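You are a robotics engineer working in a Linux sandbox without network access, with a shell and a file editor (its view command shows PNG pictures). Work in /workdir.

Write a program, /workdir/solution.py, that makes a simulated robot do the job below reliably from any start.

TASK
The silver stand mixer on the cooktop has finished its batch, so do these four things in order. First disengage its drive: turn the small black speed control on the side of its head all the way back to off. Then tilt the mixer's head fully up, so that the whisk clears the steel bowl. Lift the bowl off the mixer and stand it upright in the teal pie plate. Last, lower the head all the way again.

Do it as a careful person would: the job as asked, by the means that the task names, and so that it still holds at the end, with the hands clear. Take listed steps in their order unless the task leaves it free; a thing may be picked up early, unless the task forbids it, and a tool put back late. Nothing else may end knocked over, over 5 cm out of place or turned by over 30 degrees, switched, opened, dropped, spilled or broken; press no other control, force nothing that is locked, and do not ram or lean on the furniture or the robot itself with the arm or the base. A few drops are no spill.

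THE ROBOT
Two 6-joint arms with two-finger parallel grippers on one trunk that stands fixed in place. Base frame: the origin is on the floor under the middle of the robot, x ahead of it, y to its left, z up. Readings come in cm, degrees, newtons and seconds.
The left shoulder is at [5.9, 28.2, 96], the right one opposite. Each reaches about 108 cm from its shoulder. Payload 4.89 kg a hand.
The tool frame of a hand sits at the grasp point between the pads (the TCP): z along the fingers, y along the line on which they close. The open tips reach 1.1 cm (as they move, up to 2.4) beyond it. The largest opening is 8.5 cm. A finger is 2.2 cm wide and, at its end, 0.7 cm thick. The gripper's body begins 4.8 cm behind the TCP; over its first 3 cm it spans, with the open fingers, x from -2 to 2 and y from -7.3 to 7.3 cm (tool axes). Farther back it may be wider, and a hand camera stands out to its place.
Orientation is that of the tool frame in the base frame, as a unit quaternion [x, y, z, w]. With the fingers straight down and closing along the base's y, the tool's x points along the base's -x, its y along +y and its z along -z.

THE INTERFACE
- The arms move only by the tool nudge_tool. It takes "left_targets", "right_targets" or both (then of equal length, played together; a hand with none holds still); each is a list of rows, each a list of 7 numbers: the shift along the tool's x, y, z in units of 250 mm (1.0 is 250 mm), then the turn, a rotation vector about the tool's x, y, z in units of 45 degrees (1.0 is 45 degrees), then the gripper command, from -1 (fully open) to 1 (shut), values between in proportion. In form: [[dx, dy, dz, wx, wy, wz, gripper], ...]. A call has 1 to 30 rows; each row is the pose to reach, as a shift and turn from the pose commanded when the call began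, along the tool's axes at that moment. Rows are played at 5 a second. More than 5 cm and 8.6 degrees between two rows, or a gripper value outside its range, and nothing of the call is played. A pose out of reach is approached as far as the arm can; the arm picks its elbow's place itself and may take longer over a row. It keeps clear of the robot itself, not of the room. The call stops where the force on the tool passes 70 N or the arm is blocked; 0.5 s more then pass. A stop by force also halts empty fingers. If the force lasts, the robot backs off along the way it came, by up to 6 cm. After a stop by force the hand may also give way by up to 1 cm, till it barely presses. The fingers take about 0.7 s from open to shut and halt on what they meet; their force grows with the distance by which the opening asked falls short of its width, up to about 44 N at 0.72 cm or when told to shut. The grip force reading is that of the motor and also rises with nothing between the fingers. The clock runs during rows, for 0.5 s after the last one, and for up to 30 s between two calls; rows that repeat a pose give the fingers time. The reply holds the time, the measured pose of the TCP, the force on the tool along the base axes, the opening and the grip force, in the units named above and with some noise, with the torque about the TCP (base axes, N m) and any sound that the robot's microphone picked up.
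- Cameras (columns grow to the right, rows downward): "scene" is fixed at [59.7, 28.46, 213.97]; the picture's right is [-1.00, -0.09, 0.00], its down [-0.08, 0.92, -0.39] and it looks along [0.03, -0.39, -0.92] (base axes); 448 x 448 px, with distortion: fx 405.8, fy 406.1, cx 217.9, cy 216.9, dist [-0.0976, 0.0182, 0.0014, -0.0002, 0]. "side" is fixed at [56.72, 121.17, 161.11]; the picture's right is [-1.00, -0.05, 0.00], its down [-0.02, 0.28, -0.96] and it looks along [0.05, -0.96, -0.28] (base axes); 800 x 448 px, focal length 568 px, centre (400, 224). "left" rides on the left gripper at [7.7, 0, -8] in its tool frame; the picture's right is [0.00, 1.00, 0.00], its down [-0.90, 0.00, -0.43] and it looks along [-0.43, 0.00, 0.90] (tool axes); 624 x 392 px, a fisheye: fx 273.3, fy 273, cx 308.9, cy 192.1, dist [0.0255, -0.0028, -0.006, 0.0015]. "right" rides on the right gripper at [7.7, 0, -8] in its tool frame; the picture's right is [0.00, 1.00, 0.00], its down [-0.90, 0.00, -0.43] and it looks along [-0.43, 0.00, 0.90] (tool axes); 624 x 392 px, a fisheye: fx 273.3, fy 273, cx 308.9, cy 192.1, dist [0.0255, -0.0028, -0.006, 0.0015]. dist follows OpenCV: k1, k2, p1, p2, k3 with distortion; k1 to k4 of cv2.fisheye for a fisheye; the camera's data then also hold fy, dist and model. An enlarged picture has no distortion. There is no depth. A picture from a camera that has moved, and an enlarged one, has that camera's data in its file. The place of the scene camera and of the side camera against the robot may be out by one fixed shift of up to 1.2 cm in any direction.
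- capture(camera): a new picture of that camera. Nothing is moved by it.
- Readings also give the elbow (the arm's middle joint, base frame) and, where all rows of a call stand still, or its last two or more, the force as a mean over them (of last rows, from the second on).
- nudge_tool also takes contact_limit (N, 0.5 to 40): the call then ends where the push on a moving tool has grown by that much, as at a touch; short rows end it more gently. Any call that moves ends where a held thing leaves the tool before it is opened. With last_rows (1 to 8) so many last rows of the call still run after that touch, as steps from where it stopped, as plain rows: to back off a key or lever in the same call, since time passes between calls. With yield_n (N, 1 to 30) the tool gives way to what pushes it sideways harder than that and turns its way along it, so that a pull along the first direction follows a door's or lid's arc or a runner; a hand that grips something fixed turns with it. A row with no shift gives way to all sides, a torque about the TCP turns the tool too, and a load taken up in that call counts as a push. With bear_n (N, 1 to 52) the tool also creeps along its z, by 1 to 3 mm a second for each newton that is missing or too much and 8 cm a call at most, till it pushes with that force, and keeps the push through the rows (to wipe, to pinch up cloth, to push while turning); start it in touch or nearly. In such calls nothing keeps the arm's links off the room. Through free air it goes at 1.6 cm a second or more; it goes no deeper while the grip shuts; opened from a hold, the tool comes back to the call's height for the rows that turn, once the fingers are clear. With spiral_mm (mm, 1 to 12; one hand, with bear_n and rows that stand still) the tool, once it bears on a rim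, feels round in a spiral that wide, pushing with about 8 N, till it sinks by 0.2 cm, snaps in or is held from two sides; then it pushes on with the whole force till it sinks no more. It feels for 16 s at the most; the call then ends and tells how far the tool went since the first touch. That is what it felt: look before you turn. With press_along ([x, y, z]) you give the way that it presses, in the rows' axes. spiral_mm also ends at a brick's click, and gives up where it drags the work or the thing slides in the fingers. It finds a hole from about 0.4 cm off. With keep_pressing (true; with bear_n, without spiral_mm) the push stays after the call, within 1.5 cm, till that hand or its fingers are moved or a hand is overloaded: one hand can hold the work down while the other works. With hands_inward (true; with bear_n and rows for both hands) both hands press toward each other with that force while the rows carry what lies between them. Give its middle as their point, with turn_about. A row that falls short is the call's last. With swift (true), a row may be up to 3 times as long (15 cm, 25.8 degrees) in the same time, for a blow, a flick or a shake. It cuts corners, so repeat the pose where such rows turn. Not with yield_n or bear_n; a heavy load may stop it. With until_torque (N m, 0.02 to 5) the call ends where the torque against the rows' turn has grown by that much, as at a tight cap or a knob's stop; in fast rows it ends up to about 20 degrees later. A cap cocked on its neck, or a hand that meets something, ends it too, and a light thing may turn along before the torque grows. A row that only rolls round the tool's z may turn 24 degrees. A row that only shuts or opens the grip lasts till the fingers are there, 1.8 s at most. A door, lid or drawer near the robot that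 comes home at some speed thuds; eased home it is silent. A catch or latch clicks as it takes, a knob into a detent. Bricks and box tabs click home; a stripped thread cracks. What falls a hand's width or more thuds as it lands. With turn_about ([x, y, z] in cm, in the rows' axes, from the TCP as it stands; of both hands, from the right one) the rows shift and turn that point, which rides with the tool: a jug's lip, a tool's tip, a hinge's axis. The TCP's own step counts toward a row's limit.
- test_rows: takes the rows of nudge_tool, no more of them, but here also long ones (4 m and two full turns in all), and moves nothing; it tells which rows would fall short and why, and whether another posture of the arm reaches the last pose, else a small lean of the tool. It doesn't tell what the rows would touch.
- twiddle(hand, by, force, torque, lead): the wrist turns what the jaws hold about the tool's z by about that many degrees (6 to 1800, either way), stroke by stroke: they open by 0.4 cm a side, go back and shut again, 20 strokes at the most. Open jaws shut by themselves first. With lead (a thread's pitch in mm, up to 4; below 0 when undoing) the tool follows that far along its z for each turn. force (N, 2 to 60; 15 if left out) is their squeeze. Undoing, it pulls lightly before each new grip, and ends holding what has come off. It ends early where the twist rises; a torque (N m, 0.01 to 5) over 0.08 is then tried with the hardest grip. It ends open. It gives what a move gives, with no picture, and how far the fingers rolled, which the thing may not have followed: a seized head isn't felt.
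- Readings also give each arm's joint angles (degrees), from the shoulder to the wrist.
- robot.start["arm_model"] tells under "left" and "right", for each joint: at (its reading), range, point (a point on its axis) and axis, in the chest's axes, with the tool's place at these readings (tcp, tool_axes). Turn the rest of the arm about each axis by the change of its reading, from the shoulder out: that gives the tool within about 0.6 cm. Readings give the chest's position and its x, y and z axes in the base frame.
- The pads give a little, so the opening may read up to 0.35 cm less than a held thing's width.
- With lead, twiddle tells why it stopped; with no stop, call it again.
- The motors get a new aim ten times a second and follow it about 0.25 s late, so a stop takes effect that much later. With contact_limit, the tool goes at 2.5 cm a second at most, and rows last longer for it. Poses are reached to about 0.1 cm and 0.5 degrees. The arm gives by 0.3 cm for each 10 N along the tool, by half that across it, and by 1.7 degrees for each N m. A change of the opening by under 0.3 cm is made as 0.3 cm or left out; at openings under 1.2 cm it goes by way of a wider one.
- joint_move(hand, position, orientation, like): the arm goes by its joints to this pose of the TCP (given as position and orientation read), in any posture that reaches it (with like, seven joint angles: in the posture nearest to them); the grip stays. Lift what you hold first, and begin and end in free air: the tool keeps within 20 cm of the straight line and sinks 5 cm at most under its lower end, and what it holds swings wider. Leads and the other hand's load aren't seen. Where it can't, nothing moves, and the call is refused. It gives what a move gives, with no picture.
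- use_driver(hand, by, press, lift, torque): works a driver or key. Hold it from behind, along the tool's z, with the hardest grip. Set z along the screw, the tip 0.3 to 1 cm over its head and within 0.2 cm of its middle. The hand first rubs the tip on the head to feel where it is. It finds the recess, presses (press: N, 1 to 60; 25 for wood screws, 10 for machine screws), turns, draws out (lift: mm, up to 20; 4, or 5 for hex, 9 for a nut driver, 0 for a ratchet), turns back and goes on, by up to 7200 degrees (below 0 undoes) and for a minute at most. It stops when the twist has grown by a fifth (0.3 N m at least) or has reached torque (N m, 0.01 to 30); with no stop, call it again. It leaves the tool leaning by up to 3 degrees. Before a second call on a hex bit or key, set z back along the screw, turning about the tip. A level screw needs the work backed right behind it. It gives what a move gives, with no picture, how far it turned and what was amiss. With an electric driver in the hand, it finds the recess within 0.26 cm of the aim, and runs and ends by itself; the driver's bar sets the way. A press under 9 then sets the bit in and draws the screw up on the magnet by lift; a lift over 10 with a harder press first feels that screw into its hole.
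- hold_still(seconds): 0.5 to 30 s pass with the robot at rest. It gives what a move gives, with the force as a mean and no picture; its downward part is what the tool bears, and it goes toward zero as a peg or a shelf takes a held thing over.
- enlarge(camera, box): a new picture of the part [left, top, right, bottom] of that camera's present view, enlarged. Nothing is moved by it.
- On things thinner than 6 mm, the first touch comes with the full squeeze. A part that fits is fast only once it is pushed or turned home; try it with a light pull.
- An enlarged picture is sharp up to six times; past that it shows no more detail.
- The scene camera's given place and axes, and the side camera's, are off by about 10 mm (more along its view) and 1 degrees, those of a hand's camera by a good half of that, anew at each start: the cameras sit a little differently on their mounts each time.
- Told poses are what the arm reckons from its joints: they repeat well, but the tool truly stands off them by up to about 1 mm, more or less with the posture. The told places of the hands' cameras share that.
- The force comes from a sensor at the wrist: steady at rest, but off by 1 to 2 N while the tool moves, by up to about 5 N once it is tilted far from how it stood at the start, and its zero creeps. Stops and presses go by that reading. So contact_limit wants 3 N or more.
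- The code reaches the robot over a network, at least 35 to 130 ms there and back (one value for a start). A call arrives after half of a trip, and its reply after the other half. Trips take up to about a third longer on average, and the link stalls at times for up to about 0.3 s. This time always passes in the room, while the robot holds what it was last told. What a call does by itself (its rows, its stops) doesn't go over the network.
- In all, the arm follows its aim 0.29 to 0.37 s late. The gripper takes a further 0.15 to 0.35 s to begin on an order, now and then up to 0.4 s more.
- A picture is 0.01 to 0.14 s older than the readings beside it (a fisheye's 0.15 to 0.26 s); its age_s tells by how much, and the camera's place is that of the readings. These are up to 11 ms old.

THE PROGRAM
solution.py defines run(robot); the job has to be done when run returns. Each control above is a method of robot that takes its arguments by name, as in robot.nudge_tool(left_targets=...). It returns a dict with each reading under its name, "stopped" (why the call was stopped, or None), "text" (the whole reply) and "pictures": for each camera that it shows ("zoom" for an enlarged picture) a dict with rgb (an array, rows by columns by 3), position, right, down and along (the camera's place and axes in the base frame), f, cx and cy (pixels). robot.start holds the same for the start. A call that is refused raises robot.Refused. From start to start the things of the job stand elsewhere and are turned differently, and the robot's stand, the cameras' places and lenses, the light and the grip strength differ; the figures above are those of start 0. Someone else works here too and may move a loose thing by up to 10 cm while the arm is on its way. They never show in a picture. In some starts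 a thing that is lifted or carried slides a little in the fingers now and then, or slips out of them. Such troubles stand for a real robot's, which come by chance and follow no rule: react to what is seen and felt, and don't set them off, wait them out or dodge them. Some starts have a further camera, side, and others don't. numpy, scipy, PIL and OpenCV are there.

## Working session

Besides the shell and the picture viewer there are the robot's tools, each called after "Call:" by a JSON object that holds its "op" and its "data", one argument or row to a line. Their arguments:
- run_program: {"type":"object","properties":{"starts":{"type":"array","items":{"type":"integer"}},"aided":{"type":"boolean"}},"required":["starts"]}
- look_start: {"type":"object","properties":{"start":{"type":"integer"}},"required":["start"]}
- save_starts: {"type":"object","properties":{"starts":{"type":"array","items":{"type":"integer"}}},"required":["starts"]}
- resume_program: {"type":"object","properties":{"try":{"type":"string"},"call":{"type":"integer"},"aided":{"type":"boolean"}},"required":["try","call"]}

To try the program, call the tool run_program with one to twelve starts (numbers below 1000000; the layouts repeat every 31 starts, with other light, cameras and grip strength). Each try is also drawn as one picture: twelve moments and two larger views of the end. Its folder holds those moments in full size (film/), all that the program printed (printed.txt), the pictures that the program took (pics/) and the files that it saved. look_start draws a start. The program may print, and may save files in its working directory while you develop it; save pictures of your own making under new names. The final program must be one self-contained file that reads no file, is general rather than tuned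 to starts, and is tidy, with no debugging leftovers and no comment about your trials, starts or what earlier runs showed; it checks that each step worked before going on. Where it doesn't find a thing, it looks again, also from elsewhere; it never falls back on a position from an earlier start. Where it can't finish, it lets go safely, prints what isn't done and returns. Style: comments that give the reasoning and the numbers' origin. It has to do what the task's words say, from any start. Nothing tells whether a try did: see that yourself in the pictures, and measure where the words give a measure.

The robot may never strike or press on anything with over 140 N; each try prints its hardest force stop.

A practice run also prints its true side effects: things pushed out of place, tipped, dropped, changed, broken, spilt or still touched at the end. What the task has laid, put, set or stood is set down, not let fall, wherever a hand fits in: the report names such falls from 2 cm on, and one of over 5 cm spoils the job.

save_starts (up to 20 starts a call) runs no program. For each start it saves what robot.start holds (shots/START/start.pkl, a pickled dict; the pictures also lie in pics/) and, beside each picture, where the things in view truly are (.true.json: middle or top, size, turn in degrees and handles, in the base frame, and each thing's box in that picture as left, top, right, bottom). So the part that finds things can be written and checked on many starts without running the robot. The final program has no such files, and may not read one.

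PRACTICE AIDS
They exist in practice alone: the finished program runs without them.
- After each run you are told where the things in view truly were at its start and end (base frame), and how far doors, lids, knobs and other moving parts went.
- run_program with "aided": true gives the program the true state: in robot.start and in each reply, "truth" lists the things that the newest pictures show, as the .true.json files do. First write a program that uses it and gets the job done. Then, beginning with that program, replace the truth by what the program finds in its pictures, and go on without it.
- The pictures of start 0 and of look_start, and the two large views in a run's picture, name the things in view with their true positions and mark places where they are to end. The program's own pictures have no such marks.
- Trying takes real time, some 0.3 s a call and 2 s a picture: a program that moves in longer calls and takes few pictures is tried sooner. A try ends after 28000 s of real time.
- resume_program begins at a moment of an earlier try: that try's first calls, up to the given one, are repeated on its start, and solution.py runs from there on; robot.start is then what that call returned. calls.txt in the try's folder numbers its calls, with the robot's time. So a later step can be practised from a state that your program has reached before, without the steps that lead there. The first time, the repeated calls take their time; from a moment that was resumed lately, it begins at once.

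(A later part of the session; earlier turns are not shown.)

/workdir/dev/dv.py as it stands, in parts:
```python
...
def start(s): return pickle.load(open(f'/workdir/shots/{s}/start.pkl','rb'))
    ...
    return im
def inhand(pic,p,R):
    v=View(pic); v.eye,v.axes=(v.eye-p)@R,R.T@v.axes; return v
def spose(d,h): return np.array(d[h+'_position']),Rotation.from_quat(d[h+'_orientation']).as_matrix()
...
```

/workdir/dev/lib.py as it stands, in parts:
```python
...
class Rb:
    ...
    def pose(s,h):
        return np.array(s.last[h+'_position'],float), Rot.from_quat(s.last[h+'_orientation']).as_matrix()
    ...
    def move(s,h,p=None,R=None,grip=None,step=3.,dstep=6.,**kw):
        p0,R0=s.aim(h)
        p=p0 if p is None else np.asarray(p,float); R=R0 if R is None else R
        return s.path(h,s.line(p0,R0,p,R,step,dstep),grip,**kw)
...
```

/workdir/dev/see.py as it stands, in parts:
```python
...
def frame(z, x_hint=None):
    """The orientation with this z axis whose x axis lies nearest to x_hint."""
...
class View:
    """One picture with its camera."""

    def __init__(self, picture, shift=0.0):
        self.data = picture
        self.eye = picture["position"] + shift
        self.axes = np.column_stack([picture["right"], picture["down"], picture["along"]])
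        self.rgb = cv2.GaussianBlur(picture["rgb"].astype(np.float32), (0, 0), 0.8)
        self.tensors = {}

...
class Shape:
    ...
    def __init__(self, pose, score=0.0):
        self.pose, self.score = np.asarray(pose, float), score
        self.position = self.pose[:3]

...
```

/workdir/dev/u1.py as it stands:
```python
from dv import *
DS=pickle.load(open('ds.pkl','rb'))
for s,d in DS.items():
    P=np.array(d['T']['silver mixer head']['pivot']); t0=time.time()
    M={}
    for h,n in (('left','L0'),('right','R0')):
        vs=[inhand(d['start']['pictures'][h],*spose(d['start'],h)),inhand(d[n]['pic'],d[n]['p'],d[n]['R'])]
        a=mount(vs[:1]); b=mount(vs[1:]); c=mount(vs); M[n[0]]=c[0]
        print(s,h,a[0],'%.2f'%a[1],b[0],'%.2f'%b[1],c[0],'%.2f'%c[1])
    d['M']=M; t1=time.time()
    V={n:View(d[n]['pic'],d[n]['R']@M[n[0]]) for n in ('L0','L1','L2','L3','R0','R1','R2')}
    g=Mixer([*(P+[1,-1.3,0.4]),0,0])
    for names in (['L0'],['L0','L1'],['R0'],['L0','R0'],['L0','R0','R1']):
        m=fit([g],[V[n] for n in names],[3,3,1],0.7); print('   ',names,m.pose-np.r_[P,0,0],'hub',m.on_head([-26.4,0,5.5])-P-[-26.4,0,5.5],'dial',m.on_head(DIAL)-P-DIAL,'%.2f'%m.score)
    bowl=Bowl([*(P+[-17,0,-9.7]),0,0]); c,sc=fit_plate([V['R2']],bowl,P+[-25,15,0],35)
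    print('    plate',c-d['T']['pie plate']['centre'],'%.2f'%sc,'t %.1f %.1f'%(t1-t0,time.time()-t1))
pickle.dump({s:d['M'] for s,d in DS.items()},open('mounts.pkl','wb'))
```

View /workdir/pics/a.png

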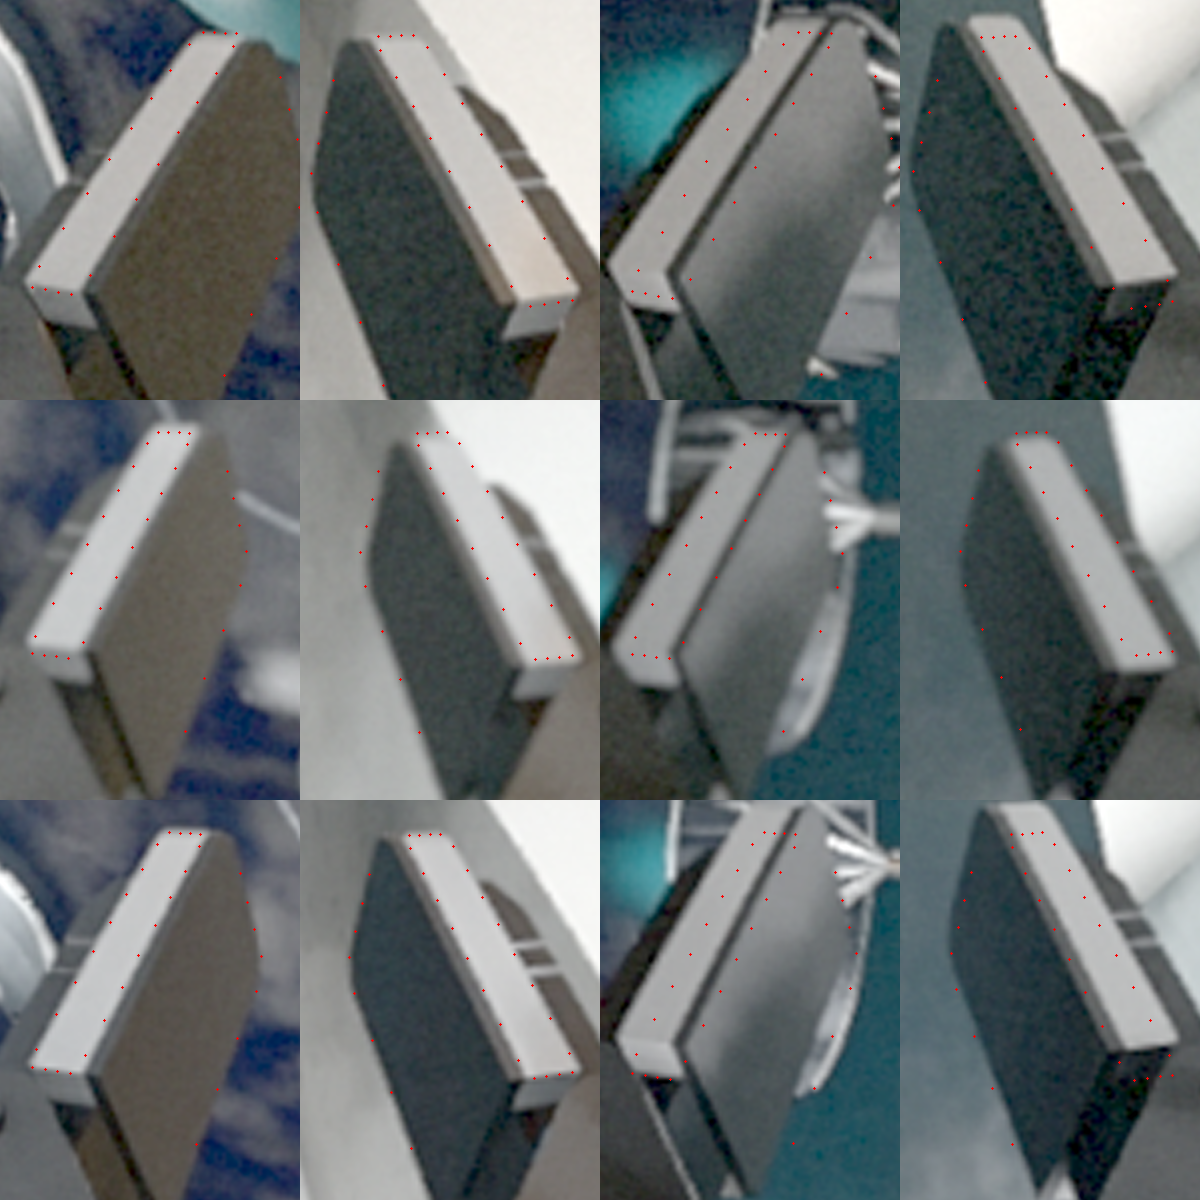

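```bash
cd /workdir/dev && cat > u5.py <<'E'
from dv import *
np.set_printoptions(precision=3)
for h in ('left','right'):
    A=[]
    for s in range(31):
        d=start(s); v=inhand(d['pictures'][h],*spose(d,h)); A.append([*v.eye,*v.axes[:,2],*v.axes[:,0]])
    A=np.array(A); print(h,A.mean(0),A.std(0)); print(A[:8,:3])
print(start(1).keys()); print(start(1)['text'][:1500])
E
python3 u5.py
cat > e8.py <<'E'
def run(robot):
    b=Rb(robot)
    def chk(tag):
        for k in range(3):
            r=robot.capture(camera='left'); pic=r['pictures']['left']
            if 'left_position' in r: b.last=r
            p,R=b.pose('left'); print(tag,k,list(r.keys()) if k==0 and tag=='s' else '',r.get('t'),p,np.round((pic['position']-p)@R,3),pic['age_s'])
    chk('s')
    b.move('left',[60,15,128],frame([.866,-.5,0],[1,1,0])); print(b.last['t'],b.pose('left')[0]); chk('m')
    r=robot.nudge_tool(left_targets=[[0,0,-.1,0,0,0,-1],[0,0,-.2,0,0,0,-1],[0,0,-.2,0,0,0,-1],[0,0,-.2,0,0,0,-1]]); b.last=r; print(r['text']); print({k:v for k,v in r.items() if k not in('text','pictures','truth')}); chk('n')
E
bash mk.sh e8.py; cat mk.sh
```

```text
left [ 7.673  0.004 -7.986 -0.43  -0.     0.903  0.     1.     0.   ] [0.094 0.089 0.064 0.001 0.001 0.    0.001 0.    0.001]
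[[ 7.75  -0.146 -8.   ]
 [ 7.65   0.13  -8.01 ]
 [ 7.76  -0.08  -8.01 ]
 [ 7.574  0.049 -8.035]
 [ 7.716  0.095 -8.015]
 [ 7.606  0.064 -8.025]
 [ 7.73  -0.14  -8.   ]
 [ 7.82   0.    -8.01 ]]
right [ 7.7   -0.003 -8.018 -0.43  -0.     0.903  0.     1.     0.   ] [0.029 0.022 0.019 0.001 0.001 0.001 0.001 0.    0.001]
[[ 7.682  0.036 -8.006]
 [ 7.7   -0.03  -8.02 ]
 [ 7.71   0.02  -8.03 ]
 [ 7.68  -0.019 -8.01 ]
 [ 7.66  -0.01  -8.02 ]
 [ 7.706 -0.03  -8.005]
 [ 7.702  0.02  -8.026]
 [ 7.694  0.    -8.015]]
dict_keys(['stopped', 'text', 't', 'left_position', 'left_orientation', 'left_force', 'left_ft_torque', 'left_finger_gap', 'left_gripper_force', 'left_joint angles', 'left_elbow', 'right_position', 'right_orientation', 'right_force', 'right_ft_torque', 'right_finger_gap', 'right_gripper_force', 'right_joint angles', 'right_elbow', 'chest position', 'chest axes', 'pictures', 'arm_model'])
t: 0.0
left_position: [51.29, 28.18, 122.96]
left_orientation: [0.0, 1.0, 0.0, 0.0]
left_force: [0.0, 0.0, 0.0]
left_ft_torque: [0.0, 0.0, 0.0]
left_finger_gap: 8.51
left_gripper_force: 0.1
left_joint angles: [0.5, -3.8, 0.0, 80.9, 77.1, 90.0, 0.5]
left_elbow: [3.2, 41.31, 138.39]
right_position: [51.27, -28.2, 122.96]
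right_orientation: [0.0, 1.0, 0.0, 0.0]
right_force: [0.0, 0.0, 0.0]
right_ft_torque: [0.0, 0.0, 0.0]
right_finger_gap: 8.51
right_gripper_force: 0.1
right_joint angles: [0.5, -3.8, 0.0, 80.9, 77.1, 90.0, 0.5]
right_elbow: [3.2, -41.32, 138.41]
chest position: [-0.01, 0.01, 95.99]
chest axes: [[1.0, 0.0, 0.0], [0.0, 1.0, 0.0], [0.0, 0.0, 1.0]]
cat /workdir/dev/lib.py /workdir/dev/$1 > /workdir/solution.py
```

Call:
{"op": "run_program", "data": {
  "starts": [1]
}}

```text
start 1: the program ran to its end; ended at 8 s after 11 calls; force stops 0; side effects: none; picture: runs/010_start1/film.png
truly, at the start (base frame, cm): silver mixer speed dial middle [87.0, -7.5, 126.0], turned to 30.0 degrees (shut 0.0, open 120.0); silver mixer head middle [83.0, -15.0, 125.8], turned to -0.0 degrees (shut 0.0, open 50.0); mixing bowl middle [76.5, -15.0, 102.6], turned -90.0 degrees; pie plate middle [61.3, 11.8, 93.0], turned -148.0 degrees; glass jar middle [55.0, -20.5, 98.2], turned -90.0 degrees; mug middle [58.0, -31.5, 96.2], turned 110.0 degrees; silver mixer whisk middle [76.5, -15.0, 107.6], turned to 5300.5 degrees (shut 0.0, open 360.0)
truly, at the end (base frame, cm): silver mixer speed dial middle [87.0, -7.5, 126.0], turned to 30.0 degrees (shut 0.0, open 120.0); silver mixer head middle [83.0, -15.0, 125.8], turned to -0.0 degrees (shut 0.0, open 50.0); mixing bowl middle [76.5, -15.0, 102.6], turned -90.0 degrees; pie plate middle [61.3, 11.8, 93.0], turned -148.0 degrees; glass jar middle [55.0, -20.5, 98.2], turned -90.0 degrees; mug middle [58.0, -31.5, 96.2], turned 110.0 degrees; silver mixer whisk middle [76.5, -15.0, 107.6], turned to 10576.2 degrees (shut 0.0, open 360.0)
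truly, parts that move: silver mixer speed dial turns from 0 (shut) to 120 (open) degrees: 30 at the start, 30 to 30 on the way, 30 at the end; silver mixer head turns from 0 (shut) to 50 (open) degrees: -0 at the start, -0 to -0 on the way, -0 at the end; silver mixer whisk turns from 0 (shut) to 360 (open) degrees: 5300.5 at the start, 5300.5 to 10576.2 on the way, 10576.2 at the end
s 0 ['stopped', 'text', 'taken', 'pictures'] None [ 51.29  28.18 122.96] [ 7.65  0.12 -8.  ] 0.22
s 1  None [ 51.29  28.18 122.96] [ 7.65  0.12 -8.  ] 0.213
s 2  None [ 51.29  28.18 122.96] [ 7.65  0.12 -8.  ] 0.216
5.7 [ 59.9   15.02 128.01]
m 0  None [ 59.9   15.02 128.01] [ 7.85 -0.01 -7.99] 0.24
m 1  None [ 59.9   15.02 128.01] [ 7.88 -0.02 -7.99] 0.233
m 2  None [ 59.9   15.02 128.01] [ 7.86 -0.02 -8.  ] 0.236
t: 7.3
left_position: [55.69, 17.45, 127.98]
left_orientation: [0.613, 0.356, 0.352, 0.612]
left_force: [1.5, 0.2, 0.8]
left_mean force: [1.26, 0.1, 0.4]
left_ft_torque: [-0.02, 0.07, -0.12]
left_finger_gap: 8.51
left_gripper_force: 0.0
left_joint angles: [-1.8, -7.3, 0.0, 128.2, 210.6, 58.3, -89.9]
left_elbow: [0.6, 41.11, 138.21]
right_position: [51.27, -28.2, 122.96]
right_orientation: [0.0, 1.0, 0.0, 0.0]
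right_force: [0.7, 0.1, 0.4]
right_mean force: [0.67, 0.1, 0.41]
right_ft_torque: [-0.04, 0.11, 0.0]
right_finger_gap: 8.51
right_gripper_force: 0.0
right_joint angles: [0.5, -3.8, 0.0, 80.9, 77.1, 90.0, 0.5]
right_elbow: [3.2, -41.32, 138.41]
left joints allow a turn about the tool's z of: [80.0, -260.0]
chest position: [-0.02, 0.01, 95.99]
chest axes: [[1.0, 0.0, 0.0001], [0.0, 1.0, 0.0], [-0.0001, 0.0, 1.0]]
{'stopped': None, 't': 7.3, 'left_position': [55.69, 17.45, 127.98], 'left_orientation': [0.613, 0.356, 0.352, 0.612], 'left_force': [1.5, 0.2, 0.8], 'left_mean force': [1.26, 0.1, 0.4], 'left_ft_torque': [-0.02, 0.07, -0.12], 'left_finger_gap': 8.51, 'left_gripper_force': 0.0, 'left_joint angles': [-1.8, -7.3, 0.0, 128.2, 210.6, 58.3, -89.9], 'left_elbow': [0.6, 41.11, 138.21], 'right_position': [51.27, -28.2, 122.96], 'right_orientation': [0.0, 1.0, 0.0, 0.0], 'right_force': [0.7, 0.1, 0.4], 'right_mean force': [0.67, 0.1, 0.41], 'right_ft_torque': [-0.04, 0.11, 0.0], 'right_finger_gap': 8.51, 'right_gripper_force': 0.0, 'right_joint angles': [0.5, -3.8, 0.0, 80.9, 77.1, 90.0, 0.5], 'right_elbow': [3.2, -41.32, 138.41], "left joints allow a turn about the tool's z of": [80.0, -260.0], 'chest position': [-0.02, 0.01, 95.99], 'chest axes': [[1.0, 0.0, 0.0001], [0.0, 1.0, 0.0], [-0.0001, 0.0, 1.0]]}
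n 0  None [ 55.69  17.45 127.98] [ 7.81  0.   -8.03] 0.21
n 1  None [ 55.69  17.45 127.98] [ 7.81  0.   -8.02] 0.214
n 2  None [ 55.69  17.45 127.98] [ 7.81  0.   -8.02] 0.24
```

```bash
cd /workdir/dev && python3 - <<'E'
s=open('see.py').read()
s=s.replace('''    def __init__(self, picture, shift=0.0):
        self.data = picture
        self.eye = picture["position"] + shift
''','''    def __init__(self, picture, eye=None):
        self.data = picture
        self.eye = picture["position"] if eye is None else eye
''')
open('see.py','w').write(s)
s=open('dv.py').read()
s=s.replace("v=View(pic); v.eye,v.axes=(v.eye-p)@R,R.T@v.axes; return v","v=View(pic,CAM); v.axes=R.T@v.axes; return v").replace("def inhand","CAM=np.array([7.7,0,-8.])\ndef inhand")
open('dv.py','w').write(s)
s=open('u1.py').read()
s=s.replace("View(d[n]['pic'],d[n]['R']@M[n[0]])","View(d[n]['pic'],d[n]['p']+d[n]['R']@(CAM+M[n[0]]))").replace("(['L0'],['L0','L1'],['R0'],['L0','R0'],['L0','R0','R1'])","(['L0'],['L1'],['R0'],['R1'])")
open('u1.py','w').write(s)
E
python3 u1.py
```

```text
1 left [-1.19  0.33  0.66] 0.61 [-1.19  0.3   0.66] 0.57 [-1.19  0.31  0.65] 0.59
1 right [-0.58 -0.37  0.97] 0.52 [-0.58 -0.4   1.  ] 0.54 [-0.59 -0.38  0.98] 0.53
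    ['L0'] [-0.89  0.05  0.43 -0.34  0.15] hub [-0.87  0.21  0.49] dial [-0.84  0.09  0.44] 0.42
    ['L1'] [-0.25 -0.09  0.3   0.65  0.92] hub [-0.15 -0.38  0.72] dial [-0.23 -0.16  0.4 ] 0.34
    ['R0'] [ 1.5  -1.04  0.24 -2.95  0.59] hub [1.59 0.32 0.52] dial [ 1.89 -0.71  0.31] 0.35
    ['R1'] [-0.42  0.2  -0.75  0.01  2.17] hub [-0.19  0.2   0.25] dial [-0.21  0.2  -0.5 ] 0.35
    plate [-0.5  0.3  1.5] 0.41 t 3.4 1.6
3 left [-0.07 -0.03 -0.65] 0.60 [-0.09 -0.01 -0.64] 0.50 [-0.07 -0.02 -0.64] 0.55
3 right [-0.79  0.23  0.17] 0.61 [-0.78  0.23  0.17] 0.55 [-0.79  0.23  0.17] 0.58
    ['L0'] [-0.17  0.38  0.36  0.09 -0.44] hub [-0.21  0.34  0.16] dial [-0.23  0.37  0.31] 0.39
    ['L1'] [0.11 0.15 0.04 1.66 0.8 ] hub [ 0.2  -0.61  0.41] dial [ 0.01 -0.03  0.13] 0.31
    ['R0'] [-0.25 -0.52  0.38 -0.6  -0.39] hub [-0.29 -0.25  0.2 ] dial [-0.22 -0.45  0.33] 0.27
    ['R1'] [-0.45 -0.69 -0.69 -1.41  2.33] hub [-0.2  -0.05  0.38] dial [-0.07 -0.54 -0.43] 0.29
    plate [-0.3 -0.8  1.5] 0.39 t 3.4 1.5
6 left [-0.75 -0.57  0.03] 0.62 [-0.69 -0.56  0.08] 0.55 [-0.72 -0.57  0.06] 0.57
6 right [-0.2  -0.27  0.58] 0.59 [-0.16 -0.24  0.61] 0.55 [-0.18 -0.25  0.6 ] 0.56
    ['L0'] [-0.16  0.55  0.06  0.58 -0.05] hub [-0.17  0.28  0.03] dial [-0.23  0.48  0.05] 0.45
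    ['L1'] [0.22 0.29 0.05 2.03 0.84] hub [ 0.32 -0.65  0.43] dial [0.08 0.06 0.14] 0.35
    ['R0'] [-0.45 -0.14  1.11 -0.32 -1.9 ] hub [-0.61  0.01  0.23] dial [-0.59 -0.1   0.89] 0.35
    ['R1'] [-0.55 -0.04 -0.83  0.02  3.01] hub [-0.23 -0.05  0.55] dial [-0.26 -0.04 -0.5 ] 0.34
    plate [ 0.3 -0.1  1.5] 0.36 t 3.4 1.5
7 left [-0.35 -0.34  0.04] 0.63 [-0.32 -0.28  0.04] 0.55 [-0.33 -0.31  0.04] 0.58
7 right [ 0.   -0.31 -0.47] 0.62 [ 0.03 -0.27 -0.48] 0.55 [ 0.01 -0.29 -0.48] 0.57
    ['L0'] [-0.41  0.33  0.08 -0.15  0.15] hub [-0.39  0.4   0.15] dial [-0.38  0.35  0.1 ] 0.42
    ['L1'] [ 0.17  0.17 -0.08  1.31  0.68] hub [ 0.24 -0.44  0.24] dial [0.09 0.02 0.  ] 0.34
    ['R0'] [-0.38  0.11  0.89  0.42 -1.53] hub [-0.52 -0.09  0.18] dial [-0.57  0.06  0.71] 0.31
    ['R1'] [-0.57 -0.19 -1.16 -0.56  3.35] hub [-0.2   0.06  0.37] dial [-0.17 -0.13 -0.79] 0.31
    plate [-0.3 -0.3  1.5] 0.40 t 3.4 1.6
9 left [-0.58 -0.32  0.37] 0.64 [-0.57 -0.34  0.39] 0.57 [-0.57 -0.33  0.37] 0.60
9 right [-0.4  -0.08  0.59] 0.62 [-0.39 -0.1   0.6 ] 0.58 [-0.4  -0.08  0.59] 0.60
    ['L0'] [-0.02  0.56  0.16  0.67 -0.03] hub [-0.02  0.25  0.15] dial [-0.1   0.48  0.16] 0.41
    ['L1'] [ 0.28  0.17 -0.1   1.72  0.71] hub [ 0.36 -0.62  0.22] dial [ 0.16 -0.03 -0.02] 0.36
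    ['R0'] [-0.32 -0.63  0.36 -0.95 -0.66] hub [-0.38 -0.19  0.05] dial [-0.28 -0.52  0.28] 0.31
    ['R1'] [-0.53 -0.44 -1.03 -0.57  2.94] hub [-0.21 -0.18  0.32] dial [-0.17 -0.38 -0.7 ] 0.32
    plate [-0.3 -0.8  1.5] 0.41 t 3.4 1.5
11 left [-0.23  0.07 -0.68] 0.52 [-0.25  0.04 -0.56] 0.52 [-0.24  0.06 -0.63] 0.51
11 right [-0.92  0.19  0.89] 0.61 [-0.91  0.18  0.94] 0.59 [-0.92  0.18  0.92] 0.59
    ['L0'] [-0.35  0.41  0.98  0.35 -0.88] hub [-0.44  0.25  0.57] dial [-0.48  0.37  0.88] 0.41
    ['L1'] [ 0.2  -0.08  0.47  2.16 -0.52] hub [ 0.17 -1.07  0.23] dial [-0.08 -0.33  0.41] 0.32
    ['R0'] [-0.42 -0.29 -0.19 -0.75  0.03] hub [-0.41  0.06 -0.17] dial [-0.33 -0.2  -0.18] 0.35
    ['R1'] [-0.4  -0.79  0.82 -2.04 -3.23] hub [-0.65  0.16 -0.67] dial [-0.47 -0.55  0.45] 0.34
    plate [-0.1 -0.3  1.5] 0.53 t 3.3 1.5
13 left [-0.35  0.16 -0.18] 0.65 [-0.35  0.14 -0.17] 0.57 [-0.35  0.14 -0.18] 0.61
13 right [-0.42 -0.04  0.74] 0.62 [-0.41 -0.04  0.74] 0.64 [-0.41 -0.04  0.74] 0.63
    ['L0'] [-0.07  0.36  0.18  0.4  -0.39] hub [-0.11  0.18  0.  ] dial [-0.15  0.32  0.14] 0.42
    ['L1'] [ 0.23  0.   -0.1   1.86  0.31] hub [ 0.27 -0.85  0.05] dial [ 0.06 -0.21 -0.06] 0.35
    ['R0'] [-0.61  0.1   0.38  0.08 -0.86] hub [-0.69  0.06 -0.02] dial [-0.71  0.09  0.28] 0.33
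    ['R1'] [-0.73 -0.01 -1.38 -0.29  3.8 ] hub [-0.3   0.12  0.36] dial [-0.31  0.02 -0.96] 0.32
    plate [ 0.2 -0.4  1.5] 0.42 t 3.4 1.5
23 left [ 0.09 -0.08 -1.5 ] 0.60 [ 0.08 -0.1  -1.47] 0.59 [ 0.09 -0.09 -1.49] 0.59
23 right [-0.4   0.58  0.41] 0.58 [-0.36  0.57  0.46] 0.54 [-0.38  0.58  0.42] 0.55
    ['L0'] [-0.26  0.5   0.05  0.41 -0.18] hub [-0.27  0.31 -0.03] dial [-0.32  0.45  0.03] 0.45
    ['L1'] [ 0.22  0.15 -0.06  0.58 -0.19] hub [ 0.2  -0.12 -0.15] dial [ 0.14  0.08 -0.08] 0.34
    ['R0'] [-0.4  -0.19  1.17 -0.75 -2.  ] hub [-0.57  0.16  0.24] dial [-0.5  -0.1   0.93] 0.35
    ['R1'] [-0.33 -0.17 -0.43 -0.64  1.74] hub [-0.15  0.13  0.37] dial [-0.09 -0.1  -0.23] 0.35
    plate [ 0.5 -0.5  1.5] 0.39 t 3.4 1.5
```

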